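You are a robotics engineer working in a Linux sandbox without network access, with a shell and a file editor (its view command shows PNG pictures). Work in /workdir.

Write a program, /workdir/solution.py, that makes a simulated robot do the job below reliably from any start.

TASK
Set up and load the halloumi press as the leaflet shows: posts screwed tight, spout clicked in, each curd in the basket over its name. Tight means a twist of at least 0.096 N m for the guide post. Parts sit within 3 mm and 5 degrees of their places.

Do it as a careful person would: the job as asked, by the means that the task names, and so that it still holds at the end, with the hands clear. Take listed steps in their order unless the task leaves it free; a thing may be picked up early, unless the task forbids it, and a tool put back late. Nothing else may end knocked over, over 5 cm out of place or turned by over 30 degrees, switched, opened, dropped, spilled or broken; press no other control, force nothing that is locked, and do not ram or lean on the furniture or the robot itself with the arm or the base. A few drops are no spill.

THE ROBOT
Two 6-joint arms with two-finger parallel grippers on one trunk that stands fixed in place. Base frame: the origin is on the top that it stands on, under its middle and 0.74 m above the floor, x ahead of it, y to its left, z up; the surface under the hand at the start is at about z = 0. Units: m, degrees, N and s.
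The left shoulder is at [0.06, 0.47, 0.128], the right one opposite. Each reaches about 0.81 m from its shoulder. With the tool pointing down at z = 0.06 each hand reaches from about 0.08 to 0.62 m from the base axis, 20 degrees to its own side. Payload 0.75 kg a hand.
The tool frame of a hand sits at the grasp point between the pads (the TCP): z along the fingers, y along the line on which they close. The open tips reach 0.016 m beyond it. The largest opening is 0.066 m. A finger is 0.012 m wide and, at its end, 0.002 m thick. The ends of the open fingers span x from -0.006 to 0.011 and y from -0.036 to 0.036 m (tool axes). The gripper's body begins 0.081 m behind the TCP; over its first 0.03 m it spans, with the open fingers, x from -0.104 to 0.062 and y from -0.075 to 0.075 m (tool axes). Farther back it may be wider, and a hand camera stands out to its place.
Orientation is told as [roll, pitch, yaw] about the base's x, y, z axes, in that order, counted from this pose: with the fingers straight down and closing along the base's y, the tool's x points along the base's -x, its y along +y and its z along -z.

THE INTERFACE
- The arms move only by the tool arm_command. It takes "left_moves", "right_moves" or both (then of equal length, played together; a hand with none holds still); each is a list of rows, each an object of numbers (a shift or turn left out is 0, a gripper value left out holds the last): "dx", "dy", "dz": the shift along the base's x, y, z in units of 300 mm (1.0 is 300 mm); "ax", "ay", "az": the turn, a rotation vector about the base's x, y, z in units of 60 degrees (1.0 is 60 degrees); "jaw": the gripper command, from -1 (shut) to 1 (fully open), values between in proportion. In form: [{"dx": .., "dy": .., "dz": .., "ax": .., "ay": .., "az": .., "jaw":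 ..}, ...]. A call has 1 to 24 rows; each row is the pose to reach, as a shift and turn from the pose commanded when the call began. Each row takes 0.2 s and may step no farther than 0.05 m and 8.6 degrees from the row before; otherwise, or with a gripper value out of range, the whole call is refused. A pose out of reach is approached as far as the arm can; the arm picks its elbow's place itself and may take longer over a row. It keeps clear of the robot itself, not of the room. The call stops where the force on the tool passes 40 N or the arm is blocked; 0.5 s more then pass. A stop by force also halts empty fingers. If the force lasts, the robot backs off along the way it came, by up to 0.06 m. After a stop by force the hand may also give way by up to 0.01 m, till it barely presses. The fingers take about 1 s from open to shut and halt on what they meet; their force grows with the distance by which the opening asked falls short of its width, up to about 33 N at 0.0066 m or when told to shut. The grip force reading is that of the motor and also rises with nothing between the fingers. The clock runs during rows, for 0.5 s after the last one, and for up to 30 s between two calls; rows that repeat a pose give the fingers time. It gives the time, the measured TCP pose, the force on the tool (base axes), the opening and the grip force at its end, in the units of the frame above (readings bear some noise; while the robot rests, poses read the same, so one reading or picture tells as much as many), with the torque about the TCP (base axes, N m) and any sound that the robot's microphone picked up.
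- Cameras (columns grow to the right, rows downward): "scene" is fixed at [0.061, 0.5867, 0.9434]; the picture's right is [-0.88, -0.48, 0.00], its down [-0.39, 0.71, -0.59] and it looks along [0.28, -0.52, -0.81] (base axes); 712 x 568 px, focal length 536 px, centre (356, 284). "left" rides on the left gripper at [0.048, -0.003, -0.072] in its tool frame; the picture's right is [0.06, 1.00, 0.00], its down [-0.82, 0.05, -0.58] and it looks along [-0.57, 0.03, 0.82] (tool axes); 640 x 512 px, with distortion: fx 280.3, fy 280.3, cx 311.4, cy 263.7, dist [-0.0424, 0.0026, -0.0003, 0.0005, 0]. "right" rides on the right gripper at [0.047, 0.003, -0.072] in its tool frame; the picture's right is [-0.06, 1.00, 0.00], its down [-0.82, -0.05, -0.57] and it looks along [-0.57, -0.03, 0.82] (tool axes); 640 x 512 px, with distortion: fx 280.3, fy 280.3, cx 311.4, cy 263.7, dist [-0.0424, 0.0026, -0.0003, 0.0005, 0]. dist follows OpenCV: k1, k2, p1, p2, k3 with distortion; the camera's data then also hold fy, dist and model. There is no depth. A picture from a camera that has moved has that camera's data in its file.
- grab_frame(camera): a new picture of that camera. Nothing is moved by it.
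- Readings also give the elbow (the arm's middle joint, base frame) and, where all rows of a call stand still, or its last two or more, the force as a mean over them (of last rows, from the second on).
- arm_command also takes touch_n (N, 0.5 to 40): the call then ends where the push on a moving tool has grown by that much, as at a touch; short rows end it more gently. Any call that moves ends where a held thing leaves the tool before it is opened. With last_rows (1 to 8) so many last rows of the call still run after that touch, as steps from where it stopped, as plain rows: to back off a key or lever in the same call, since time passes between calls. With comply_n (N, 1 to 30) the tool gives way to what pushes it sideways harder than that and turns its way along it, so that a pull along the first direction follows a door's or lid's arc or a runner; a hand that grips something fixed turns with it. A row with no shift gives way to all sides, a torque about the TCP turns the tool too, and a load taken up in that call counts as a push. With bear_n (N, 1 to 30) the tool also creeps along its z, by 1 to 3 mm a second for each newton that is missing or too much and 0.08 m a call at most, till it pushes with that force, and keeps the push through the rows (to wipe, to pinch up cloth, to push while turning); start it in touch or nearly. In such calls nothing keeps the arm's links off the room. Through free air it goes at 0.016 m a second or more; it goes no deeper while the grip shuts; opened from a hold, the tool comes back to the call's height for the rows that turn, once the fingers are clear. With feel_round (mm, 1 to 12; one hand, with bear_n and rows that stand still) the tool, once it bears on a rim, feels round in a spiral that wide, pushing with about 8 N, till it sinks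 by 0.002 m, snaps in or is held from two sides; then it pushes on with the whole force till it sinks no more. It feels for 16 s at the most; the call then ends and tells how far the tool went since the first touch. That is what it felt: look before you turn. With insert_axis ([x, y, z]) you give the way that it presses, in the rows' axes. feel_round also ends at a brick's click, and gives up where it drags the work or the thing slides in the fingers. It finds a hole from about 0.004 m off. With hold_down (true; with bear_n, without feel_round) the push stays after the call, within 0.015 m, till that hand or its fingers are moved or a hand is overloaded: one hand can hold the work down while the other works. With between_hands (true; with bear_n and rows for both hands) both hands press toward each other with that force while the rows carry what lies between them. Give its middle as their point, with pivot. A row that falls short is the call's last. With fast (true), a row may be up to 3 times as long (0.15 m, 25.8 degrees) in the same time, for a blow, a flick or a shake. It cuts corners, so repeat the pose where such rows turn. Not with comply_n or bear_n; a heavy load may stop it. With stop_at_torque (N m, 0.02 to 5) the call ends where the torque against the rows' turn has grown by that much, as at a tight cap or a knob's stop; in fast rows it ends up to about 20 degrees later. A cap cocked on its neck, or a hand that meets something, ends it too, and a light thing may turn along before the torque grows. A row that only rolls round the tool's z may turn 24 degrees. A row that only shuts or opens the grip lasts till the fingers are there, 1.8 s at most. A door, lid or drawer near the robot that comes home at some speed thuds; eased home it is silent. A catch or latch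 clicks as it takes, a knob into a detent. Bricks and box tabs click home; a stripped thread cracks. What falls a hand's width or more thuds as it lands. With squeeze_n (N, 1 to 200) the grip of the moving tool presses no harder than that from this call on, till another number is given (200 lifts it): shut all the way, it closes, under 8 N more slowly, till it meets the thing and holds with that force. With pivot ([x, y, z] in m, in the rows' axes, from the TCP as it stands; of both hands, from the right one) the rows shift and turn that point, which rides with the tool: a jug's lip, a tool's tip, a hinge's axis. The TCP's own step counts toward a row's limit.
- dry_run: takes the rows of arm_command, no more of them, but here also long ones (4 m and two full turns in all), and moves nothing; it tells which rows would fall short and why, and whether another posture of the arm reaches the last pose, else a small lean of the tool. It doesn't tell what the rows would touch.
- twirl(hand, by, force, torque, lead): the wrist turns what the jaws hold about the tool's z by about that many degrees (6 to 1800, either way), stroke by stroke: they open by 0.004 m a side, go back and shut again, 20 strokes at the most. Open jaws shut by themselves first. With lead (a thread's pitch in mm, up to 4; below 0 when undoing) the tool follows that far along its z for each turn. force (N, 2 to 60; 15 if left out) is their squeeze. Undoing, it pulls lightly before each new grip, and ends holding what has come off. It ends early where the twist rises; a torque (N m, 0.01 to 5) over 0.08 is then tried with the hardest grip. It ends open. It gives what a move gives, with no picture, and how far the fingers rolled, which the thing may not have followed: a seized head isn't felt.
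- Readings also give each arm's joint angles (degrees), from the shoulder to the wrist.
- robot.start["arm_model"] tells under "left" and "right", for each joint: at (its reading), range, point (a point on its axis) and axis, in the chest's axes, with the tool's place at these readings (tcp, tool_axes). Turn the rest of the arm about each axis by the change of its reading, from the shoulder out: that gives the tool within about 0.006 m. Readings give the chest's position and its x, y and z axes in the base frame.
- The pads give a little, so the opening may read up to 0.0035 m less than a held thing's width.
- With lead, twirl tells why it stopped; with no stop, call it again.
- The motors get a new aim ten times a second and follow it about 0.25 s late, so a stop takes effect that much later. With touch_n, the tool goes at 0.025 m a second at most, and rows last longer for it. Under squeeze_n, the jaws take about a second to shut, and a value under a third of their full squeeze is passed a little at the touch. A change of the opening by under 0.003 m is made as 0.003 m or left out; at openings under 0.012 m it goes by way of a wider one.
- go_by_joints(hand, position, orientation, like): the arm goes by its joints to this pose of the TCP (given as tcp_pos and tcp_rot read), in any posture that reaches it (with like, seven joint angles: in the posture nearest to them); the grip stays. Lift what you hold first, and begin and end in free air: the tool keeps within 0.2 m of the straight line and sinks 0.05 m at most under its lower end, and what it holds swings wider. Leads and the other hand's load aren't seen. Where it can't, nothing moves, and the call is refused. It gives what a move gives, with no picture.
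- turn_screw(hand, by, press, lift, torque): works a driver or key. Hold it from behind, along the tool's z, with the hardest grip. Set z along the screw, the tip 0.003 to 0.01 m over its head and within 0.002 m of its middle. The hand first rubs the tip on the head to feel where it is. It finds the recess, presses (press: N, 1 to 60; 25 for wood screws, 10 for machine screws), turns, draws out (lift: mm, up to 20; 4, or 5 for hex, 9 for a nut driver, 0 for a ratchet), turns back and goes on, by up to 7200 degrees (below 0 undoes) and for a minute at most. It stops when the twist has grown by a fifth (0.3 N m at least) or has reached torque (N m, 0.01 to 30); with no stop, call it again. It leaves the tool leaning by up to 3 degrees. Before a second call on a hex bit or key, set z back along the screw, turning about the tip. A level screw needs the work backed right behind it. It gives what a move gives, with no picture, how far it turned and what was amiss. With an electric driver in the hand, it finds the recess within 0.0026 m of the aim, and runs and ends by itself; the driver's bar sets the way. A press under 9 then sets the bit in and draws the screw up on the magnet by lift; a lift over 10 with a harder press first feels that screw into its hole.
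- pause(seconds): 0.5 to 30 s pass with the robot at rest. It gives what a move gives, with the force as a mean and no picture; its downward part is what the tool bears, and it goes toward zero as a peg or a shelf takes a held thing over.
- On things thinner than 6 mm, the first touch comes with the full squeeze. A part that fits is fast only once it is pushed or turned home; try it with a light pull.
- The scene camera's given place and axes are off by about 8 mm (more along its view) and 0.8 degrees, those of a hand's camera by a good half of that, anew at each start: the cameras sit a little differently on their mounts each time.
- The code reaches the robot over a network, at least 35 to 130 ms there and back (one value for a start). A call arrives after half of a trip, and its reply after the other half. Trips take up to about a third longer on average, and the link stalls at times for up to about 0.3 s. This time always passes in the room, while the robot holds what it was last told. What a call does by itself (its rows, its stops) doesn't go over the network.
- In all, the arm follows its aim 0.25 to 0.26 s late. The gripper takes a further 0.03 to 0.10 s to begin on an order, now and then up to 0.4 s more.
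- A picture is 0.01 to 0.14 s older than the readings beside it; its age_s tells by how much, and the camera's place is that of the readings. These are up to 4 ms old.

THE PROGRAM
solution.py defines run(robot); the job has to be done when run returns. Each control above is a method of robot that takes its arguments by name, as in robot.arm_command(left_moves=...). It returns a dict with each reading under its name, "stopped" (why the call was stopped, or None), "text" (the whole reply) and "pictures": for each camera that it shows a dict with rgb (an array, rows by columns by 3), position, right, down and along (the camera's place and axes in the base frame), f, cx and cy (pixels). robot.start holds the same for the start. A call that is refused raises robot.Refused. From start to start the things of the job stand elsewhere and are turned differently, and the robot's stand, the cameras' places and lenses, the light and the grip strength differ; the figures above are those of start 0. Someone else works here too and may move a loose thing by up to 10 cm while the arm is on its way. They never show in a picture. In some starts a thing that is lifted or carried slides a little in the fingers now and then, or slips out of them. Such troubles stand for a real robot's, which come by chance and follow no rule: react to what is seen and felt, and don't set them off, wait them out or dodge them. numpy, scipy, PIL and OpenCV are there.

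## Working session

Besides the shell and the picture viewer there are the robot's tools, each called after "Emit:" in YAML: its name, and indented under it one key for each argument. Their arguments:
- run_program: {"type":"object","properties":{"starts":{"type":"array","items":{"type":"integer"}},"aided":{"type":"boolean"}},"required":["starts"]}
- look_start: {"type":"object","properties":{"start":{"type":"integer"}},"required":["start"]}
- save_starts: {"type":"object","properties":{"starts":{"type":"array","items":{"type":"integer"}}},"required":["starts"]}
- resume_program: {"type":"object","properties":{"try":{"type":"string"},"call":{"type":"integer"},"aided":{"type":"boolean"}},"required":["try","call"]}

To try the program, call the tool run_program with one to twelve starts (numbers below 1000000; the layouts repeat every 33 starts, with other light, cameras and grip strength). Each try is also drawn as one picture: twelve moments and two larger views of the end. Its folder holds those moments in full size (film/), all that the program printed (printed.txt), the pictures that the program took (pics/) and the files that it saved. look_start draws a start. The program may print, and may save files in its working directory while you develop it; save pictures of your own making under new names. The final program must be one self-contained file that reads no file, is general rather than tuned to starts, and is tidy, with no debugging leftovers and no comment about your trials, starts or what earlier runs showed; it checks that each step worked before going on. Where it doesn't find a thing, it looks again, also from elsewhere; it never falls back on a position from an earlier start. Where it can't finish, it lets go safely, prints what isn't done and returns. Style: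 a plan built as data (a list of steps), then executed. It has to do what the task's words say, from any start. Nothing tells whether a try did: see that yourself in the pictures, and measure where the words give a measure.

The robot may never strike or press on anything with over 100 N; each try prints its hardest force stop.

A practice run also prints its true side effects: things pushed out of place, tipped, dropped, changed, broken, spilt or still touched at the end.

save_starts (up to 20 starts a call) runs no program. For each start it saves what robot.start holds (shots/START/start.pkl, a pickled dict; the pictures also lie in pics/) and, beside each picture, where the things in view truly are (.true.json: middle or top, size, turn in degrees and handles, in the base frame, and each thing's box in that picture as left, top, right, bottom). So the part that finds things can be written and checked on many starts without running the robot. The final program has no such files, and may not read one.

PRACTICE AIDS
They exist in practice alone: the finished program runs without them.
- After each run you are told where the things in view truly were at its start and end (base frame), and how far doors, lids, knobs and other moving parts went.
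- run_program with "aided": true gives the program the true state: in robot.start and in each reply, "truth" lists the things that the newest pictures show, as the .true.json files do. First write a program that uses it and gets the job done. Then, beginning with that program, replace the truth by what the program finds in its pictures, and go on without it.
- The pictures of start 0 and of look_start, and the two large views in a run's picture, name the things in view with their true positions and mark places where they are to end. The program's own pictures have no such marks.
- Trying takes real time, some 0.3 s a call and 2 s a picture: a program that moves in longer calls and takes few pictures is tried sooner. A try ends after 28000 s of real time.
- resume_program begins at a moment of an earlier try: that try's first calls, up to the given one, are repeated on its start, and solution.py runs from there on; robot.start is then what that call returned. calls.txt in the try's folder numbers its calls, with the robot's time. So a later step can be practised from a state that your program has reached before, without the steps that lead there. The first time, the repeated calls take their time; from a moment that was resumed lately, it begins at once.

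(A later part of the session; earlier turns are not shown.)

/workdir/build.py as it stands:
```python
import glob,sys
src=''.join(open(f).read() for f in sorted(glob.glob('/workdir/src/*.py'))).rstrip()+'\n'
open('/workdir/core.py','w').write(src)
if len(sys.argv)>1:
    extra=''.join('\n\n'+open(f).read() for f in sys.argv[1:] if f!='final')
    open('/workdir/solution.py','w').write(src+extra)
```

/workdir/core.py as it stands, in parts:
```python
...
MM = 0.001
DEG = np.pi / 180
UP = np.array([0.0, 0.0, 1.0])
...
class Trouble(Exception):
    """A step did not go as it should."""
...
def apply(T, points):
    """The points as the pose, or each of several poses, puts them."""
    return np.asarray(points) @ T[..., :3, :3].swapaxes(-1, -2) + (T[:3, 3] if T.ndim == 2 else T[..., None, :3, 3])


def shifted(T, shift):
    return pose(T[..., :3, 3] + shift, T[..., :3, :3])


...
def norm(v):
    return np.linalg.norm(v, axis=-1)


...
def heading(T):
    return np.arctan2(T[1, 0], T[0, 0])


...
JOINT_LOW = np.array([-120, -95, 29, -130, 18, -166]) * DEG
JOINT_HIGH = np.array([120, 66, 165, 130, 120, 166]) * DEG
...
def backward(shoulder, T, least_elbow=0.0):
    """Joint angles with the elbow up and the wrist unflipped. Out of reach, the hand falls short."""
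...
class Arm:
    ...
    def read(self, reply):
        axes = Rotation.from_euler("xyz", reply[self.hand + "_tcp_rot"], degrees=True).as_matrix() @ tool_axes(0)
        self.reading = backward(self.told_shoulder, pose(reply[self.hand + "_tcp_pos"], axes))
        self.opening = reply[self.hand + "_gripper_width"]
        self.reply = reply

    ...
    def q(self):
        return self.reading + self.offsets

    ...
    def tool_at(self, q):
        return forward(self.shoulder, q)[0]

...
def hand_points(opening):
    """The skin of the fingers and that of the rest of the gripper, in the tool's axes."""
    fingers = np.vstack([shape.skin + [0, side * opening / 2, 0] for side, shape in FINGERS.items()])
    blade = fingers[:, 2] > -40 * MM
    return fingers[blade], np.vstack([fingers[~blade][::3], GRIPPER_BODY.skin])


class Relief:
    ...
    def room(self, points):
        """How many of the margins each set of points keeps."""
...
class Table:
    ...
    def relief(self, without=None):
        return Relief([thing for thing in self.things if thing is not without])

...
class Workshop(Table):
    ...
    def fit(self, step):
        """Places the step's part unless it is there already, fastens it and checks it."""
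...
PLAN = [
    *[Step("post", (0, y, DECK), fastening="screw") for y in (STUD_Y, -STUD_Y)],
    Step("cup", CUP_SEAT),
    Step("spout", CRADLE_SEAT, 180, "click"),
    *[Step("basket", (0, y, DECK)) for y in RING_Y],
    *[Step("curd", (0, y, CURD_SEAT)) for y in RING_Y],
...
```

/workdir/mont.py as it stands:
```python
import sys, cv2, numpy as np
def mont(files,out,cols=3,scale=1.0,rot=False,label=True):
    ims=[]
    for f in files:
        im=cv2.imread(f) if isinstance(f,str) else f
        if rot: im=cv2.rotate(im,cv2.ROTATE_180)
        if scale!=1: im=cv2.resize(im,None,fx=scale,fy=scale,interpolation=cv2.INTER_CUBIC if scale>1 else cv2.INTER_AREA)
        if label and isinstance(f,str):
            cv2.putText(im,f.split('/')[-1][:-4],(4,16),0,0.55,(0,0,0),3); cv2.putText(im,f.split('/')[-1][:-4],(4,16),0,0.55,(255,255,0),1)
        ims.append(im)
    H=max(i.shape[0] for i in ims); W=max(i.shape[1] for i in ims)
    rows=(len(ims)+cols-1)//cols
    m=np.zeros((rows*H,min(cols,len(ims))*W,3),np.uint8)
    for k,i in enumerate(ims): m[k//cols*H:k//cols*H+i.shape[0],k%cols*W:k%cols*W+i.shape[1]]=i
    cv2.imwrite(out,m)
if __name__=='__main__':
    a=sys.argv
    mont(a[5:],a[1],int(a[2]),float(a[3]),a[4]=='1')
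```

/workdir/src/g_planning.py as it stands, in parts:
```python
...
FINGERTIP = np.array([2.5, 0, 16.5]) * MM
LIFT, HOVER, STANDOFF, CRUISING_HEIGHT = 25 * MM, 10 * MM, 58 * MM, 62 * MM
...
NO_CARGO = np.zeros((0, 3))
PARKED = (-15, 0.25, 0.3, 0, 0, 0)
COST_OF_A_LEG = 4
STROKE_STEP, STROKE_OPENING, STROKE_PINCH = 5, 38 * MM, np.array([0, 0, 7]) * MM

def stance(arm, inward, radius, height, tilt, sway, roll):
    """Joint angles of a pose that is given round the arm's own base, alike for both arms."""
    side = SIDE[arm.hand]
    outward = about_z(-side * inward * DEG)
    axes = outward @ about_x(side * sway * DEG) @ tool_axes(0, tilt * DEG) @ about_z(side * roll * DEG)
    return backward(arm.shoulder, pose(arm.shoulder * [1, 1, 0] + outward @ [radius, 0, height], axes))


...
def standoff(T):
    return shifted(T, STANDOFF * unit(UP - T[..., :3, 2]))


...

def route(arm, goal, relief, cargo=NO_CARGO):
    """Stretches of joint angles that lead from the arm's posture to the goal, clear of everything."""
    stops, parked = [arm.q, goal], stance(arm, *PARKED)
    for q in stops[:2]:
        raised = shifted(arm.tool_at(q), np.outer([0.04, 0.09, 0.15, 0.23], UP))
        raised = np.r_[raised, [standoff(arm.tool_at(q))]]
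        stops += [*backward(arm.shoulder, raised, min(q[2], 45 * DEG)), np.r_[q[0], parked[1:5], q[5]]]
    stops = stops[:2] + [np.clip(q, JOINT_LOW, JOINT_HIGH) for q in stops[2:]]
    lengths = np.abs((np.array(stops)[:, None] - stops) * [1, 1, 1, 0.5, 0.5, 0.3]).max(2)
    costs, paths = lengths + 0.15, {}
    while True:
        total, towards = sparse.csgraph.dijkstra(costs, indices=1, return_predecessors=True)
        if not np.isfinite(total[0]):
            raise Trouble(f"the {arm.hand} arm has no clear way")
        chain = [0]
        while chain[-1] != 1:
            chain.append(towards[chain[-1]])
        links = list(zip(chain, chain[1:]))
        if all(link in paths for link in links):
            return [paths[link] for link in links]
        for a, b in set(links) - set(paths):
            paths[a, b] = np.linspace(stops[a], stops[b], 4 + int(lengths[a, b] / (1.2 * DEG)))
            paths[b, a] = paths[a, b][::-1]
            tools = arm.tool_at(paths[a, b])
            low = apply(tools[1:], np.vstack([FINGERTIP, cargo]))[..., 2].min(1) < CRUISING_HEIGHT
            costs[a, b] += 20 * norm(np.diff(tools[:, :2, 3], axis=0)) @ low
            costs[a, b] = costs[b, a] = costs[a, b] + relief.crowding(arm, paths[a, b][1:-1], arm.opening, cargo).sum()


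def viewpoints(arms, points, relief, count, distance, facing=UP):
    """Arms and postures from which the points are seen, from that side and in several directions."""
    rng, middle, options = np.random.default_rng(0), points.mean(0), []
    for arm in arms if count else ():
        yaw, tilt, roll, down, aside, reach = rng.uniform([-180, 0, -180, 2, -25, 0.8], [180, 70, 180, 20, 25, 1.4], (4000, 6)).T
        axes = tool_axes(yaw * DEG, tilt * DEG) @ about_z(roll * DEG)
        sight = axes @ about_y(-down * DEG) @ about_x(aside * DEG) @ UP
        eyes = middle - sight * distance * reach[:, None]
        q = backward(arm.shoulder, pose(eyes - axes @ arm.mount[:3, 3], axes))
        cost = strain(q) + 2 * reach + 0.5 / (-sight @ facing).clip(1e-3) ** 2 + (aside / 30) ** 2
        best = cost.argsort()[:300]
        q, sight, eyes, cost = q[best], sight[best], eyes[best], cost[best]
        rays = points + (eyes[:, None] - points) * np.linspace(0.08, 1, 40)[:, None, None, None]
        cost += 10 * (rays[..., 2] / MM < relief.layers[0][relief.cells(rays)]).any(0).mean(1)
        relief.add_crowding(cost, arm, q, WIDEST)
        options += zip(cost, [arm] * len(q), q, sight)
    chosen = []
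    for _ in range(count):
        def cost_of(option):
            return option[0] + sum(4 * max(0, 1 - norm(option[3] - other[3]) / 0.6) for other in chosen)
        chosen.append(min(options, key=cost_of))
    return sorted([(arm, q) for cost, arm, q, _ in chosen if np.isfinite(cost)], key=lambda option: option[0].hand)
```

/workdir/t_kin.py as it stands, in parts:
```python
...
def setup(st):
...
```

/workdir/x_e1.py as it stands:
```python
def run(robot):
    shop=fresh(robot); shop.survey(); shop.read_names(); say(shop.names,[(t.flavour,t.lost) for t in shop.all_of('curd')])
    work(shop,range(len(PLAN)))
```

View /workdir/start0/pics/000_scene.png

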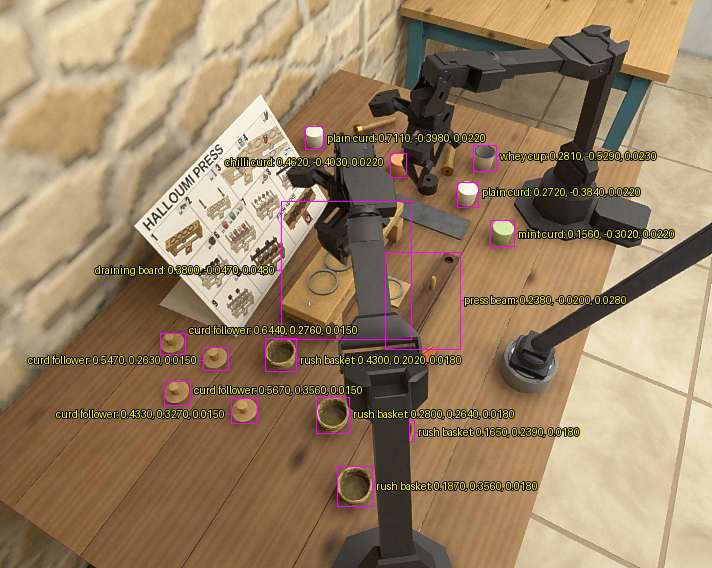

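```bash
cd /workdir && python3 - <<'E'
import re
p='src/g_planning.py'; s=open(p).read()
old=s[s.index("def route("):s.index("def viewpoints(")]
new='''def route(arm, goal, relief, cargo=NO_CARGO):
    """Stretches of joint angles that lead from the arm's posture to the goal, clear of everything."""
    ends, parked = np.array([arm.q, goal]), stance(arm, *PARKED)
    tools = arm.tool_at(ends)
    raised = np.array([*[shifted(tools, rise * UP) for rise in (0.04, 0.09, 0.15, 0.23)], standoff(tools)])
    stops = [*backward(arm.shoulder, raised, np.minimum(ends[:, 2], 45 * DEG)), [np.r_[q[0], parked[1:5], q[5]] for q in ends]]
    stops = np.vstack([ends, np.vstack(stops).clip(JOINT_LOW, JOINT_HIGH)])
    lengths = np.abs((stops[:, None] - stops) * [1, 1, 1, 0.5, 0.5, 0.3]).max(2)
    costs, paths, straight_up = lengths + 0.15, {}, ({0, 2}, {1, 3})
    while True:
        total, towards = sparse.csgraph.dijkstra(costs, indices=1, return_predecessors=True)
        if not np.isfinite(total[0]):
            raise Trouble(f"the {arm.hand} arm has no clear way")
        chain = [0]
        while chain[-1] != 1:
            chain.append(towards[chain[-1]])
        links = list(zip(chain, chain[1:]))
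        if all(link in paths for link in links):
            return [paths[link] for link in links]
        for a, b in set(links) - set(paths):
            paths[a, b] = np.linspace(stops[a], stops[b], 4 + int(lengths[a, b] / (1.2 * DEG)))
            paths[b, a] = paths[a, b][::-1]
            tools = arm.tool_at(paths[a, b])
            low = apply(tools[1:], np.vstack([FINGERTIP, cargo]))[..., 2].min(1) < CRUISING_HEIGHT
            crowding = relief.crowding(arm, paths[a, b][1:-1], arm.opening, cargo)
            crowding = crowding.clip(0, 5 if {a, b} in straight_up else np.inf)
            costs[a, b] = costs[b, a] = costs[a, b] + 20 * norm(np.diff(tools[:, :2, 3], axis=0)) @ low + crowding.sum()


'''
s=s.replace(old,new); open(p,'w').write(s)
E
python3 build.py x_dev.py x_e1.py && (OMP_NUM_THREADS=1 python3 t_kin.py 3 0 & OMP_NUM_THREADS=1 python3 t_kin.py 1 2; wait)
```

```text
3 32s [416] post:R34/60(7)screwL40/120 post:R15/14(13)>[0.20 0.04]>FAIL<the right arm has no clear way @place/bring/travel> spou:R16/16(5) bask:L48/48(13)>[0.28 0.06]>R24/24(5) beam:R16/16(7)
1 35s [466] post:R29/66(12)>[0.27 0.06]>L0/0(4)screwL0/240 post:R34/60(7)screwR40/120 spou:L8/8(6) beam:L24/24(8)
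0 17s [439] post:R34/60(7)screwL0/240 post:R39/54(8)screwR0/240 spou:R16/16(8) beam:R16/16(8)
2 17s [438] post:R27/66(9)screwL0/240 post:R27/66(8)screwR0/240 spou:L16/16(6) beam:L24/24(8)
```

```bash
cd /workdir && cat > t_dbg.py <<'E'
import t_kin
from t_kin import *
s=t_kin.SHOP=setup(3); t_kin.LOG=[]
_route=core.route
def route(arm,goal,relief,cargo=NO_CARGO):
    try: return _route(arm,goal,relief,cargo)
    except Trouble:
        for dz in (0,.02,.04,.09):
            q=backward(arm.shoulder,shifted(arm.tool,dz*UP))
            T=arm.tool_at(q); f,b=hand_points(arm.opening); C=apply(T,cargo)
            print(np.degrees(q),T[:3,3],relief.room(apply(T,f)[None]),relief.room(apply(T,b)[None]),relief.room(apply(T,cargo)[None]),C.min(0),C.max(0))
        for t in s.things: print(t.kind,t.centre,heading(t.pose)/DEG)
        raise
core.route=route
s.fit(PLAN[0]); s.fit(PLAN[1])
E
python3 t_dbg.py 2>&1 | head -32
```

```text
[  5.16  46.77  53.38  11.19  69.92 131.  ] [ 0.64 -0.38  0.05] [5] [5] [0] [ 0.61 -0.42  0.02] [ 0.7  -0.31  0.05]
[  5.16  45.92  51.11  10.99  72.99 131.63] [ 0.64 -0.38  0.07] [5] [5] [0] [ 0.61 -0.42  0.04] [ 0.7  -0.31  0.07]
[  5.16  45.35  48.31  10.82  76.28 132.29] [ 0.64 -0.38  0.09] [5] [5] [0] [ 0.61 -0.42  0.06] [ 0.7  -0.31  0.09]
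[  5.16  45.75  38.01  10.53  86.01 134.14] [ 0.64 -0.38  0.14] [5] [5] [0] [ 0.61 -0.42  0.11] [ 0.7  -0.31  0.14]
slate [ 0.39 -0.34  0.  ] -0.780367109192655
leaflet [ 0.68 -0.1   0.13] 2.4470334652101413
board [ 0.43 -0.1   0.05] -1.7318075796240813
weight [ 0.37 -0.52  0.01] -7.776691075872764e-10
spout [0.27 0.07 0.01] -111.88519489394814
post [0.47 0.06 0.15] -1.7318075796240813
weight [ 0.22 -0.42  0.02] 3.441476065393659e-10
cup [ 0.24 -0.15  0.02] 3.676131473413477e-10
post [ 0.66 -0.36  0.04] -128.8018628503043
curd [ 0.53 -0.57  0.02] -6.874788106872976e-10
follower [0.43 0.29 0.01] -2.8163942440975727e-12
follower [0.33 0.31 0.02] -3.899612221717967e-11
follower [0.54 0.33 0.01] 4.5665221480000744e-11
basket [0.23 0.24 0.02] 1.3169542249496368e-10
beam [ 0.14 -0.01  0.03] 0.7232093113771219
curd [ 0.41 -0.59  0.02] 1.3345901045121393e-10
follower [0.44 0.15 0.01] -5.0317033130083696e-11
basket [0.55 0.18 0.02] 1.3659763078295516e-10
basket [0.68 0.17 0.02] 4.873264462921262e-10
basket [0.35 0.2  0.02] 2.4259948906678623e-10
curd [ 0.4  -0.43  0.02] 3.6587798715157603e-10
curd [ 0.15 -0.24  0.02] -2.375180783993482e-10
Traceback (most recent call last):
  File "/workdir/t_dbg.py", line 15, in <module>
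    s.fit(PLAN[0]); s.fit(PLAN[1])
                    ~~~~~^^^^^^^^^
  File "/workdir/core.py", line 1604, in fit
    self.parts[step], arm = self.place(step)
```

```bash
cd /workdir && python3 - <<'E'
p='src/g_planning.py'; s=open(p).read()
s=s.replace('''    raised = np.array([*[shifted(tools, rise * UP) for rise in (0.04, 0.09, 0.15, 0.23)], standoff(tools)])
''','''    raised = np.array([*[shifted(tools, shift) for shift in (*WAYS_OUT, *RISES)], standoff(tools)])
''')
s=s.replace('''    costs, paths, straight_up = lengths + 0.15, {}, ({0, 2}, {1, 3})
''','''    costs, paths = lengths + 0.15, {}
    ways_out = [{0, 2 + 2 * i} for i in range(len(WAYS_OUT))]
''')
s=s.replace("crowding.clip(0, 5 if {a, b} in straight_up else np.inf)","crowding.clip(0, 30 if {a, b} in ways_out else np.inf)")
s=s.replace('''COST_OF_A_LEG = 4
''','''WAYS_OUT = np.array([(0, 0, 40), (30, 0, 15), (-30, 0, 15), (0, 30, 15), (0, -30, 15)]) * MM
RISES = np.outer([90, 150, 230], UP) * MM
COST_OF_A_LEG = 4
''')
open(p,'w').write(s)
E
python3 build.py x_dev.py x_e1.py && (OMP_NUM_THREADS=1 python3 t_kin.py 3 0 & OMP_NUM_THREADS=1 python3 t_kin.py 1 2; wait)
```

```text
1 44s [467] post:R29/66(12)>[0.27 0.06]>L0/0(4)screwL0/240 post:R34/60(7)screwR40/120 spou:L8/8(6) beam:L24/24(8)
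3 44s [474] post:R34/60(7)screwL40/120 post:R15/14(13)>[0.20 0.04]>R40/54(7)screwR0/240 spou:R16/16(5) bask:L48/48(13)>[0.28 0.06]>R24/24(5) beam:R16/16(7)
2 21s [439] post:R27/66(9)screwL0/240 post:R27/66(8)screwR0/240 spou:L16/16(6) beam:L24/24(8)
0 21s [443] post:R34/60(7)screwL0/240 post:R39/54(8)screwR0/240 spou:R16/16(8) beam:R16/16(8)
```

Emit:
run_program:
  starts: [0,1,2,3,21]

```text
start 0: the program ran to its end; ended at 1846 s after 777 calls; force stops 0; side effects: hp curd0 is still touched; picture: runs/027_start0/film.png
truly, at the start (base frame, m): draining board middle [0.38, -0.047, 0.048], turned -90.0 degrees; whey cup middle [0.281, -0.529, 0.023], turned 87.0 degrees; rush basket middle [0.28, 0.264, 0.018], turned 64.0 degrees; plain curd middle [0.272, -0.384, 0.022], turned 71.0 degrees; curd follower middle [0.547, 0.263, 0.015], turned 32.0 degrees; rush basket middle [0.165, 0.239, 0.018], turned 116.0 degrees; mint curd middle [0.156, -0.302, 0.022], turned -140.0 degrees; curd follower middle [0.433, 0.327, 0.015], turned -145.0 degrees; rush basket middle [0.187, 0.356, 0.018], turned -160.0 degrees; plain curd middle [0.711, -0.398, 0.022], turned -105.0 degrees; curd follower middle [0.644, 0.276, 0.015], turned -104.0 degrees; rush basket middle [0.43, 0.202, 0.018], turned 147.0 degrees; chilli curd middle [0.462, -0.403, 0.022], turned -178.0 degrees; curd follower middle [0.567, 0.356, 0.015], turned -12.0 degrees; press beam middle [0.238, -0.02, 0.028], turned -92.0 degrees; press weight middle [0.46, -0.502, 0.015], turned 145.0 degrees
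truly, at the end (base frame, m): draining board middle [0.377, -0.046, 0.048], turned -89.0 degrees; whey cup middle [0.311, -0.046, 0.031], turned -154.0 degrees; rush basket middle [0.417, -0.014, 0.103], turned -56.0 degrees; plain curd middle [0.27, -0.384, 0.071], turned 68.0 degrees; curd follower middle [0.547, 0.263, 0.015], turned 32.0 degrees; rush basket middle [0.416, -0.079, 0.103], turned -168.0 degrees; mint curd middle [0.156, -0.302, 0.022], turned -140.0 degrees; curd follower middle [0.433, 0.327, 0.015], turned -145.0 degrees; rush basket middle [0.415, 0.055, 0.103], turned 85.0 degrees; plain curd middle [0.413, 0.055, 0.111], turned 16.0 degrees; curd follower middle [0.644, 0.276, 0.015], turned -104.0 degrees; rush basket middle [0.417, -0.146, 0.103], turned -155.0 degrees; chilli curd middle [0.462, -0.403, 0.022], turned -178.0 degrees; curd follower middle [0.567, 0.356, 0.015], turned -12.0 degrees; press beam middle [0.238, -0.02, 0.028], turned -92.0 degrees; press weight middle [0.46, -0.502, 0.015], turned 145.0 degrees
[632] TROUBLE step 8 curd the curd doesn't go down into its place
[733] TROUBLE step 8 curd the curd doesn't sit in its place
[771] TROUBLE step 8 curd the curd isn't seen in the fingers
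[777]   RECOVERY FAILED the curd isn't seen in the fingers

start 1: the program ran to its end; ended at 2275 s after 965 calls; force stops 0; side effects: none; picture: runs/027_start1/film.png
truly, at the start (base frame, m): draining board middle [0.437, 0.057, 0.048], turned -87.0 degrees; whey cup middle [0.283, -0.1, 0.023], turned -99.0 degrees; rush basket middle [0.342, 0.306, 0.018], turned -139.0 degrees; plain curd middle [0.278, -0.189, 0.028], turned 23.0 degrees; curd follower middle [0.273, 0.394, 0.015], turned 154.0 degrees; rush basket middle [0.556, 0.487, 0.018], turned 112.0 degrees; mint curd middle [0.109, -0.135, 0.022], turned -20.0 degrees; curd follower middle [0.191, 0.302, 0.015], turned 118.0 degrees; rush basket middle [0.459, 0.32, 0.018], turned 70.0 degrees; plain curd middle [0.551, -0.199, 0.028], turned -87.0 degrees; curd follower middle [0.247, 0.496, 0.015], turned 71.0 degrees; rush basket middle [0.54, 0.295, 0.018], turned -90.0 degrees; chilli curd middle [0.713, -0.363, 0.022], turned -91.0 degrees; curd follower middle [0.663, 0.345, 0.015], turned 114.0 degrees; press beam middle [0.196, 0.036, 0.028], turned -93.0 degrees; press weight middle [0.274, -0.437, 0.015], turned 158.0 degrees
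truly, at the end (base frame, m): draining board middle [0.438, 0.059, 0.048], turned -88.0 degrees; whey cup middle [0.373, 0.056, 0.031], turned -42.0 degrees; rush basket middle [0.477, 0.093, 0.103], turned 118.0 degrees; plain curd middle [0.473, 0.16, 0.111], turned 147.0 degrees; curd follower middle [0.273, 0.394, 0.015], turned 154.0 degrees; rush basket middle [0.473, 0.16, 0.103], turned 116.0 degrees; mint curd middle [0.477, 0.092, 0.111], turned 27.0 degrees; curd follower middle [0.191, 0.302, 0.015], turned 118.0 degrees; rush basket middle [0.48, 0.028, 0.103], turned 73.0 degrees; plain curd middle [0.481, 0.029, 0.111], turned -143.0 degrees; curd follower middle [0.247, 0.496, 0.015], turned 71.0 degrees; rush basket middle [0.482, -0.039, 0.103], turned -72.0 degrees; chilli curd middle [0.713, -0.363, 0.022], turned -91.0 degrees; curd follower middle [0.663, 0.345, 0.015], turned 114.0 degrees; press beam middle [0.196, 0.036, 0.028], turned -93.0 degrees; press weight middle [0.274, -0.437, 0.015], turned 158.0 degrees
[436] TROUBLE step 2 cup the cup doesn't sit in its place
[479] TROUBLE step 3 spout the spout isn't where it was
[882] TROUBLE step 11 curd the curd isn't where it was
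[922] TROUBLE step 11 curd the curd isn't where it was
[962] TROUBLE step 11 curd the curd isn't where it was

start 2: the program ran to its end; ended at 1727 s after 735 calls; force stops 0; side effects: none; picture: runs/027_start2/film.png
truly, at the start (base frame, m): draining board middle [0.412, 0.011, 0.048], turned -85.0 degrees; whey cup middle [0.096, 0.039, 0.023], turned -111.0 degrees; rush basket middle [0.418, 0.259, 0.018], turned -3.0 degrees; plain curd middle [0.479, -0.259, 0.028], turned 42.0 degrees; curd follower middle [0.063, 0.262, 0.015], turned -50.0 degrees; rush basket middle [0.214, 0.263, 0.018], turned -60.0 degrees; mint curd middle [0.379, -0.5, 0.022], turned -74.0 degrees; curd follower middle [0.325, 0.335, 0.015], turned -8.0 degrees; rush basket middle [0.284, 0.418, 0.018], turned -57.0 degrees; plain curd middle [0.623, -0.315, 0.022], turned -39.0 degrees; curd follower middle [0.533, 0.438, 0.015], turned -85.0 degrees; rush basket middle [0.737, 0.246, 0.018], turned -34.0 degrees; chilli curd middle [0.308, -0.293, 0.025], turned -120.0 degrees; curd follower middle [0.64, 0.267, 0.015], turned -33.0 degrees; press beam middle [0.225, -0.004, 0.028], turned -89.0 degrees; press weight middle [0.5, -0.405, 0.015], turned 101.0 degrees
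truly, at the end (base frame, m): draining board middle [0.411, 0.006, 0.048], turned -86.0 degrees; whey cup middle [0.347, 0.001, 0.032], turned 78.0 degrees; rush basket middle [0.453, -0.022, 0.103], turned 16.0 degrees; plain curd middle [0.479, -0.259, 0.028], turned 42.0 degrees; curd follower middle [0.063, 0.262, 0.015], turned -50.0 degrees; rush basket middle [0.45, 0.041, 0.103], turned -131.0 degrees; mint curd middle [0.379, -0.5, 0.022], turned -74.0 degrees; curd follower middle [0.325, 0.335, 0.015], turned -8.0 degrees; rush basket middle [0.444, 0.109, 0.103], turned 48.0 degrees; plain curd middle [0.446, 0.111, 0.111], turned -78.0 degrees; curd follower middle [0.533, 0.438, 0.015], turned -85.0 degrees; rush basket middle [0.458, -0.088, 0.103], turned -44.0 degrees; chilli curd middle [0.308, -0.293, 0.025], turned -120.0 degrees; curd follower middle [0.64, 0.267, 0.015], turned -33.0 degrees; press beam middle [0.225, -0.004, 0.028], turned -89.0 degrees; press weight middle [0.5, -0.405, 0.015], turned 101.0 degrees
[614] TROUBLE step 8 curd the curd isn't where it was
[636] TROUBLE step 8 curd the curd isn't where it was
[735] TROUBLE step 8 curd the curd doesn't sit in its place

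start 3: the program ran to its end; ended at 412 s after 173 calls; force stops 0; side effects: none; picture: runs/027_start3/film.png
truly, at the start (base frame, m): draining board middle [0.428, -0.093, 0.048], turned -91.0 degrees; whey cup middle [0.241, -0.146, 0.023], turned -80.0 degrees; rush basket middle [0.225, 0.245, 0.018], turned 82.0 degrees; plain curd middle [0.539, -0.564, 0.022], turned -144.0 degrees; curd follower middle [0.531, 0.339, 0.015], turned -159.0 degrees; rush basket middle [0.341, 0.203, 0.018], turned 14.0 degrees; mint curd middle [0.421, -0.589, 0.022], turned 5.0 degrees; curd follower middle [0.432, 0.159, 0.015], turned -76.0 degrees; rush basket middle [0.676, 0.175, 0.018], turned -175.0 degrees; curd follower middle [0.32, 0.307, 0.015], turned -59.0 degrees; rush basket middle [0.547, 0.189, 0.018], turned 53.0 degrees; chilli curd middle [0.403, -0.427, 0.022], turned -103.0 degrees; curd follower middle [0.428, 0.289, 0.015], turned -112.0 degrees; press beam middle [0.142, -0.011, 0.028], turned 92.0 degrees; press weight middle [0.379, -0.519, 0.015], turned 9.0 degrees; press weight middle [0.225, -0.423, 0.015], turned 74.0 degrees
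truly, at the end (base frame, m): draining board middle [0.431, -0.078, 0.048], turned -90.0 degrees; whey cup middle [0.241, -0.146, 0.023], turned -80.0 degrees; rush basket middle [0.225, 0.245, 0.018], turned 82.0 degrees; plain curd middle [0.539, -0.564, 0.022], turned -144.0 degrees; curd follower middle [0.531, 0.339, 0.015], turned -159.0 degrees; rush basket middle [0.341, 0.203, 0.018], turned 14.0 degrees; mint curd middle [0.421, -0.589, 0.022], turned 5.0 degrees; curd follower middle [0.432, 0.159, 0.015], turned -76.0 degrees; rush basket middle [0.676, 0.175, 0.018], turned -175.0 degrees; plain curd middle [0.149, -0.239, 0.022], turned 71.0 degrees; curd follower middle [0.32, 0.307, 0.015], turned -59.0 degrees; rush basket middle [0.547, 0.189, 0.018], turned 53.0 degrees; chilli curd middle [0.403, -0.427, 0.022], turned -103.0 degrees; curd follower middle [0.428, 0.289, 0.015], turned -112.0 degrees; press beam middle [0.142, -0.011, 0.028], turned 92.0 degrees; press weight middle [0.379, -0.519, 0.015], turned 9.0 degrees
[165] TROUBLE step 0 post the post isn't seen on its stud
[169] TROUBLE step 0 post the post isn't seen on its stud
[173] TROUBLE step 0 post the post isn't seen on its stud

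start 21: the program ran to its end; ended at 1050 s after 415 calls; force stops 0; side effects: hp post1 is still touched; picture: runs/027_start21/film.png
truly, at the start (base frame, m): draining board middle [0.459, -0.028, 0.048], turned -93.0 degrees; whey cup middle [0.233, -0.38, 0.023], turned 66.0 degrees; rush basket middle [0.321, 0.243, 0.018], turned -167.0 degrees; plain curd middle [0.693, -0.316, 0.022], turned -111.0 degrees; curd follower middle [0.2, 0.257, 0.015], turned 65.0 degrees; rush basket middle [0.457, 0.271, 0.018], turned 173.0 degrees; mint curd middle [0.298, -0.511, 0.022], turned 57.0 degrees; curd follower middle [0.41, 0.396, 0.015], turned 177.0 degrees; rush basket middle [0.716, 0.305, 0.018], turned -175.0 degrees; plain curd middle [0.479, -0.402, 0.022], turned 36.0 degrees; curd follower middle [0.314, 0.338, 0.015], turned 28.0 degrees; rush basket middle [0.602, 0.281, 0.018], turned 114.0 degrees; chilli curd middle [0.109, -0.028, 0.022], turned 8.0 degrees; curd follower middle [0.59, 0.381, 0.015], turned -57.0 degrees; press beam middle [0.22, -0.05, 0.028], turned -90.0 degrees; press weight middle [0.388, -0.41, 0.015], turned 86.0 degrees
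truly, at the end (base frame, m): draining board middle [0.459, -0.042, 0.048], turned -95.0 degrees; whey cup middle [0.233, -0.38, 0.023], turned 66.0 degrees; rush basket middle [0.321, 0.243, 0.018], turned -167.0 degrees; plain curd middle [0.693, -0.316, 0.022], turned -111.0 degrees; curd follower middle [0.2, 0.257, 0.015], turned 65.0 degrees; rush basket middle [0.457, 0.271, 0.018], turned 173.0 degrees; mint curd middle [0.298, -0.511, 0.022], turned 57.0 degrees; curd follower middle [0.41, 0.396, 0.015], turned 177.0 degrees; rush basket middle [0.716, 0.305, 0.018], turned -175.0 degrees; plain curd middle [0.479, -0.402, 0.022], turned 36.0 degrees; curd follower middle [0.314, 0.338, 0.015], turned 28.0 degrees; rush basket middle [0.602, 0.281, 0.018], turned 114.0 degrees; chilli curd middle [0.109, -0.028, 0.022], turned 8.0 degrees; curd follower middle [0.59, 0.381, 0.015], turned -57.0 degrees; press beam middle [0.22, -0.05, 0.028], turned -90.0 degrees; press weight middle [0.388, -0.41, 0.015], turned 86.0 degrees
[415] TROUBLE step 1 post the right arm was stopped: stopped in row 13 (right hand): the held thing left the tool; the commanded pose is now the measured one
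[415] TROUBLE step 1 post the right arm has no clear way
[415] TROUBLE step 1 post the right arm has no clear way
```

```bash
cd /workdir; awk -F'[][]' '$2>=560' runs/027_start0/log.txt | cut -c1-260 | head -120
```

```text
[561]     settle [-0.5  1.2 -0.7] -> [-0.1 -0.4  0.3 -0.3 -0.3 -0.3] in 1
[562]     refit curd found 0.49 moved [ 1.  -0.2  0.  -0.  -0.  -0. ]
[562]       merit 0.49
[564]     settle [ 0.1 -0.4 -2.2] -> [ 0.3 -0.1  1.  -0.  -0.1  0.1] in 1
[565]     grip w 47.0 f 6.9 F [-2.9 -2.5 -0.9] M [0.01, -0.08, 0.07]
[567]     fit_in_hand curd found 0.55 moved [ 0.1 -0.1 -2.   0.2  0.1 -0.2]
[572]     fit_in_hand curd found 0.62 moved [ 0.5 -0.  -1.1 -0.   0.1  0. ]
[572]     follow_board board found 0.91 moved [-1.4 -1.2 -0.  -0.   0.  -0. ]
[572]       board at [422.1 -47.3  -0.3] 0.22
[575]     settle [ 0.1  0.5 -9.6] -> [-0.2  0.1 -0.7 -0.  -0.1 -0.1] in 3
[585]     lower to 6: 4.9 lateral [-0.3 -0.5  0.5  0.7 -1.6 -0.8 -0.1 -0.1  1.6  0.2  0.1  0.5  0.4 -0.3 -1.2 -0.3 -0.6 -0.5  0.4 -0.3] z [-1.  -0.4 -0.  -1.  -0.9  0.3 -0.6 -3.3 -1.6 -0.9] rot [ 0.3 -0.5 -0.5] w 47.0 f 6.7 F [ 2.   1.6 -1.2] M [-0.04, 0.14, 0
[586]     fit_in_hand curd found 0.72 moved [ 1.3 -0.1 -1.3 -0.2 -1.6  0.2]
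[586]     follow_board board found 0.84 moved [ 0.6 -3.   0.1  0.  -0.   0. ]
[586]       board at [422.8 -50.3  -0.2] 0.23
[587]     settle [ 1.  -2.1  1.3] -> [-0.4 -0.3  0.1 -0.2  0.4 -0. ] in 1
[590]     lower to 0: 3.3 lateral [ 0.7  0.5 -0.4 -0.8  0.3 -0.7] z [-1.9 -3.2 -5.3] rot [-0.2  0.  -0.1] w 47.0 f 6.9 F [1.5 2.3 0.2] M [0.01, 0.1, -0.04]
[592]     fit_in_hand curd found 0.73 moved [-0.4 -0.1  0.3 -0.1 -1.2  0.1]
[592]     follow_board board found 0.50 moved [ 0.2  2.9 -0.  -0.  -0.   0. ]
[592]       board at [422.9 -47.4  -0.2] 0.26
[595]     settle [ 0.4  2.  -3.1] -> [ 0.5  0.   0.3  0.2 -0.1 -0.1] in 3
[598]     lower to 0: 3.4 lateral [-0.6 -0.5 -0.6 -0.1 -0.9 -0.6] z [-2.2 -3.6 -5.4] rot [ 0.  0. -0.] w 47.0 f 6.4 F [-0.4 -0.1  0.3] M [-0.04, 0.11, 0.0]
[600]     fit_in_hand curd found 0.76 moved [-0.2 -0.   0.  -0.1 -0.1  0. ]
[600]     follow_board board found 0.55 moved [-0.4  0.7 -0.  -0.  -0.   0. ]
[600]       board at [422.6 -46.6  -0.3] 0.27
[601]     settle [-1.2  0.2 -3. ] -> [ 0.3 -0.  -0.5 -0.1 -0.4 -0.2] in 1
[604]     lower to 0: 3.5 lateral [-1.3 -0.7 -1.  -0.3 -1.6 -0.1] z [-1.4 -3.6 -5.5] rot [ 0.4 -0.1 -0.3] w 47.0 f 6.6 F [-2.2 -3.6 -1.3] M [-0.04, 0.08, 0.11]
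[606]     fit_in_hand curd found 0.71 moved [-0.   0.1 -0.3 -0.   0.1  0.1]
[606]     follow_board board found 0.49 moved [-0.8  1.4 -0.  -0.   0.  -0. ]
[606]       board at [421.8 -45.2  -0.3] 0.27
[609]     settle [-0.2  3.1 -0. ] -> [ 0.2  0.2 -0.1 -0.6 -0.1 -0.2] in 3
[612]     lower to 0: 3.9 lateral [-1.4 -1.8 -1.5 -1.8 -1.2 -0.7] z [-1.9 -4.4 -5.9] rot [-0.5  0.  -0.3] w 47.0 f 6.8 F [-3.9 -3.3 -0.4] M [-0.03, -0.08, -0.07]
[614]     fit_in_hand curd found 0.73 moved [ 0.1 -0.   0.4  0.  -0.  -0. ]
[614]     follow_board board found 0.50 moved [ 0.   0.2 -0.  -0.   0.  -0. ]
[614]       board at [421.8 -45.   -0.3] 0.26
[616]     settle [-3.1  0.9 -1.3] -> [ 0.4  0.3  0.3 -0.1 -0.7 -0.4] in 2
[619]     lower to 0: 3.7 lateral [-0.3 -0.9 -1.7 -1.2 -1.5 -1.7] z [-1.7 -3.5 -5.7] rot [-0.7  0.2  0. ] w 47.0 f 7.1 F [ 2.3  2.3 -0.3] M [0.08, 0.05, -0.06]
[621]     fit_in_hand curd found 0.76 moved [-0.  -0.2 -0.4  0.  -0.  -0.1]
[621]     follow_board board found 0.68 moved [ 0.4 -0.7 -0.  -0.   0.  -0. ]
[621]       board at [422.2 -45.6  -0.4] 0.26
[628]     settle [ 1.2 -2.5 -2.1] -> [ 0.4  0.7  0.5  0.5 -0.3 -0.2] in 7
[631]     lower to 0: 3.5 lateral [-0.8 -1.  -0.1 -0.9 -0.4 -1.7] z [-2.6 -3.9 -5.5] rot [-0.7  0.2  0.3] w 47.0 f 6.6 F [1.4 2.  1.5] M [-0.04, 0.13, 0.05]
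[632] TROUBLE step 8 curd the curd doesn't go down into its place
[638]     fit_in_hand curd found 0.65 moved [-0.5  0.9  0.2 -0.4 -2.2  0.6]
[640]     settle [  0.1  -0.1 -10.1] -> [0.2 0.2 0.6 0.1 0.1 0.1] in 2
[644]     lower to 0: 1.4 lateral [-1.3 -0.4 -0.8 -0.1 -1.4 -0.4 -2.1 -0.8] z [-1.2 -1.3 -3.4 -5.4] rot [-0.   0.5  0. ] w 46.6 f 5.4 F [2.5 1.1 0.2] M [-0.03, 0.01, 0.0]
[647] curd plain [ 720.8 -398.2   23.4] right tilt 48/48 pinch [ 0.  0. 42.] cost 7.7 -> [421.7  53.4  88.6] final
[650]     refit curd found 0.60 moved [ 0.2 -0.   0.  -0.   0.  -0. ]
[650]       merit 0.66
[651]     settle [ 0.6 -0.4  0.6] -> [ 0.6 -0.4  0.6 -0.2 -0.1  0.2] in 0
[652]     refit curd found 0.68 moved [-0.   0.1  0.  -0.  -0.  -0. ]
[652]       merit 0.66
[654]     settle [-0.4  0.5 -2.1] -> [-0.1 -0.1  1.2 -0.1 -0.2 -0.4] in 1
[655]     grip w 47.7 f 3.7 F [3.9 0.4 0.1] M [0.02, 0.01, 0.07]
[657]     fit_in_hand curd found 0.66 moved [-0.3 -0.2 -0.1  0.2 -0.3 -0.3]
[662]     fit_in_hand curd found 0.68 moved [-0.   0.  -1.   0.  -0.4 -0. ]
[662]     follow_board board found 0.88 moved [-0.  -1.7 -0.  -0.  -0.   0. ]
[662]       board at [422.2 -47.3  -0.4] 0.26
[666]     settle [-1.5 -0.1 -9.2] -> [ 0.2 -0.  -0.  -0.  -0.  -0. ] in 4
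[675]     lower to 6: 5.1 lateral [ 0.7  0.6  0.1  0.  -0.2 -0.2  0.9  0.7  0.4 -0.4  0.1 -0.1  0.5  0.  -0.3 -0.2  1.1  0.3] z [-1.3  0.1  0.5  0.5 -0.7 -1.3 -0.  -1.3  0.9] rot [ 0.2 -0.2 -0.2] w 47.7 f 3.2 F [-4.6 -4.9 -2.3] M [0.07, -0.05, -0.07]
[676]     fit_in_hand curd found 0.69 moved [ 0.3 -0.4 -0.4  0.   0.1 -0.1]
[676]     follow_board board found 0.84 moved [ 0.8 -0.   0.1  0.   0.   0. ]
[676]       board at [423.  -47.3  -0.3] 0.28
[679]     settle [1.5 0.9 0.9] -> [-0.  -0.2  0.2  0.   0.1 -0. ] in 3
[682]     lower to 0: 2.8 lateral [ 0.1 -0.4 -0.  -0.6 -0.6 -0.5] z [-1.1 -2.8 -4.8] rot [ 0.1  0.1 -0.1] w 47.7 f 3.2 F [1.6 1.1 0.7] M [-0.04, 0.11, 0.06]
[684]     fit_in_hand curd found 0.72 moved [ 0.2 -0.1  0.3 -0.  -0.1  0. ]
[684]     follow_board board found 0.59 moved [ 1.8  1.8  0.   0.  -0.  -0. ]
[684]       board at [424.8 -45.5  -0.3] 0.28
[689]     settle [ 0.9  1.3 -2.9] -> [-0.4  0.2 -0.3 -0.3  0.3  0.3] in 5
[692]     lower to 0: 2.5 lateral [-0.  -0.2 -0.3 -0.4 -0.9 -0.5] z [-0.6 -2.6 -4.5] rot [-0.3  0.3 -0. ] w 47.7 f 3.1 F [2.5 2.6 0.1] M [-0.12, 0.04, 0.1]
[694]     fit_in_hand curd found 0.73 moved [ 0.4 -0.2 -1.2  0.2 -0.5 -0.3]
[694]     follow_board board found 0.63 moved [-0.2  0.   0.   0.  -0.  -0. ]
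[694]       board at [424.6 -45.5  -0.3] 0.26
[696]     settle [ 1.3  0.6 -1. ] -> [-0.1  0.2  0.7 -0.4 -0.  -0. ] in 2
[699]     lower to 0: 3.3 lateral [-0.4 -0.7 -0.  -0.7 -0.3 -0.4] z [-2.4 -3.5 -5.3] rot [-0.3  0.  -0.4] w 47.7 f 3.6 F [-3.7 -3.7 -1.2] M [0.1, -0.13, 0.01]
[701]     fit_in_hand curd found 0.70 moved [-0.3  0.1  1.  -0.2  0.3  0.2]
[701]     follow_board board found 0.67 moved [ 0.1  0.   0.   0.   0.  -0. ]
[701]       board at [424.6 -45.5  -0.3] 0.26
[703]     settle [ 1.8  1.4 -0.1] -> [ 0.4  0.3  0.2  0.3 -0.1  0.2] in 2
[706]     lower to 0: 2.9 lateral [-0.1 -0.5  0.1 -0.5 -0.5 -1.1] z [-2.  -2.6 -4.9] rot [ 0.1  0.3 -0.2] w 47.7 f 2.8 F [ 0.1 -0.2 -0.3] M [-0.07, 0.06, 0.02]
[708]     fit_in_hand curd found 0.72 moved [ 0.3  0.5 -0.3 -0.2  0.2  0.3]
[708]     follow_board board found 0.49 moved [-2.9 -0.3 -0.  -0.   0.  -0. ]
[708]       board at [421.7 -45.8  -0.3] 0.26
[710]     settle [-4.9  1.  -3. ] -> [-0.1  0.4  0.7  0.2  0.1  0.2] in 2
[714]     lower to 0: 2.5 lateral [ 0.3 -0.8 -0.6 -0.9  0.  -0.7 -0.2 -1.1] z [-1.1 -2.6 -4.3 -6.5] rot [-0.   0.1 -0. ] w 47.7 f 3.0 F [-0.7 -1.3  1.2] M [0.0, 0.18, 0.02]
[718]     follow_board board found 0.90 moved [ 0.5 -0.2 -0.  -0.   0.  -0. ]
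[718]       board at [422.2 -46.   -0.3] 0.24
[718]     refit curd found 0.73 moved [-1.3 -1.2  2.9  2.6 -1.2  0. ]
[718]       merit 0.88
[718]     place curd [-0.9 -0.2  2.9  2.6 -1.2  0. ] False
[733]     follow_board board found 0.84 moved [ 0.5 -0.  -0.  -0.  -0.   0.2]
[733]       board at [422.6 -45.9  -0.4] 0.44
[733]     refit curd found 0.60 moved [-1.2  2.   1.3  5.3 -0.5  0. ]
[733]       merit 0.74
[733]     place curd [-1.   4.1  1.4  5.3 -0.5  0. ] False
[733] TROUBLE step 8 curd the curd doesn't sit in its place
[733] curd plain [ 278.1 -384.7   22. ] right tilt 32/32 pinch [ 0.  0. 42.] cost 7.8 -> [421.9  53.1  88.6] final
[740]     refit curd found 0.50 moved [ 0.2 -0.4  0.   0.   0.   0. ]
[740]       merit 0.74
[743]     settle [ 1.3 -0.6  0.1] -> [ 0.1  0.4  0.5  0.1  0.  -0. ] in 2
[744]     refit curd found 0.50 moved [-0.1 -0.1  0.   0.   0.  -0. ]
[744]       merit 0.75
[745]     settle [ 0.1  0.1 -1.3] -> [ 0.1  0.1 -1.3 -0.1  0.1  0.1] in 0
[746]     grip w 47.7 f 3.1 F [-1.2  0.7 -0.3] M [-0.04, -0.16, 0.03]
[748]     fit_in_hand curd found 0.53 moved [-0.1  0.5  0.3 -0.1  0.5 -0.1]
[753]     fit_in_hand curd found 0.52 moved [-0.   0.5  0.1 -0.1  0.3 -0. ]
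[753]     follow_board board found 0.83 moved [ 0.1 -0.5 -0.  -0.   0.   0. ]
[753]       board at [422.8 -46.4  -0.4] 0.46
[760]     settle [  0.1  -0.1 -11.3] -> [ 0.5  0.6  0.   0.2 -0.3 -0. ] in 7
[769]     lower to 6: 9.3 lateral [ 0.1  1.1 -1.  -0.9 -0.1 -0.  -0.4  0.1 -0.7  0.  -0.6  0.9 -1.5  0.  -1.3 -1.  -1.1 -1.8] z [ 1.7 -1.6  2.3 -1.   0.3  0.9 -2.5 -3.2 -5.3] rot [-0.5 -0.  -0. ] w 41.1 f 5.0 F [-1.1 -0.9  3. ] M [-0.01, 0.0, 0.02]
[771]     fit_in_hand curd found 0.02 moved [-0. -0. -0.  0. -0.  0.]
[771] TROUBLE step 8 curd the curd isn't seen in the fingers
[777]     fit_in_hand curd found 0.01 moved [ 0.  0.  0. -0.  0. -0.]
[777]   RECOVERY FAILED the curd isn't seen in the fingers
```

```bash
cd /workdir && ls runs/027_start0/ov | sed -n '/^06[7-9]\|^07/p' | tr '\n' ' '; cd runs/027_start0/ov; python3 /workdir/mont.py /workdir/v/m.png 3 0.9 0 0586_curd_fit_in_hand.jpg 0592_curd_fit_in_hand.jpg 0684_curd_fit_in_hand.jpg 0708_curd_fit_in_hand.jpg 0718_curd_refit.jpg 0733_curd_refit.jpg
```

```text
0676_board_follow_board.jpg 0676_curd_fit_in_hand.jpg 0684_board_follow_board.jpg 0684_curd_fit_in_hand.jpg 0694_board_follow_board.jpg 0694_curd_fit_in_hand.jpg 0701_board_follow_board.jpg 0701_curd_fit_in_hand.jpg 0708_board_follow_board.jpg 0708_curd_fit_in_hand.jpg 0718_board_follow_board.jpg 0718_curd_refit.jpg 0733_board_follow_board.jpg 0733_curd_refit.jpg 0740_curd_refit.jpg 0744_curd_refit.jpg 0748_curd_fit_in_hand.jpg 0753_board_follow_board.jpg 0753_curd_fit_in_hand.jpg 0771_curd_fit_in_hand.jpg 0777_curd_fit_in_hand.jpg 
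```

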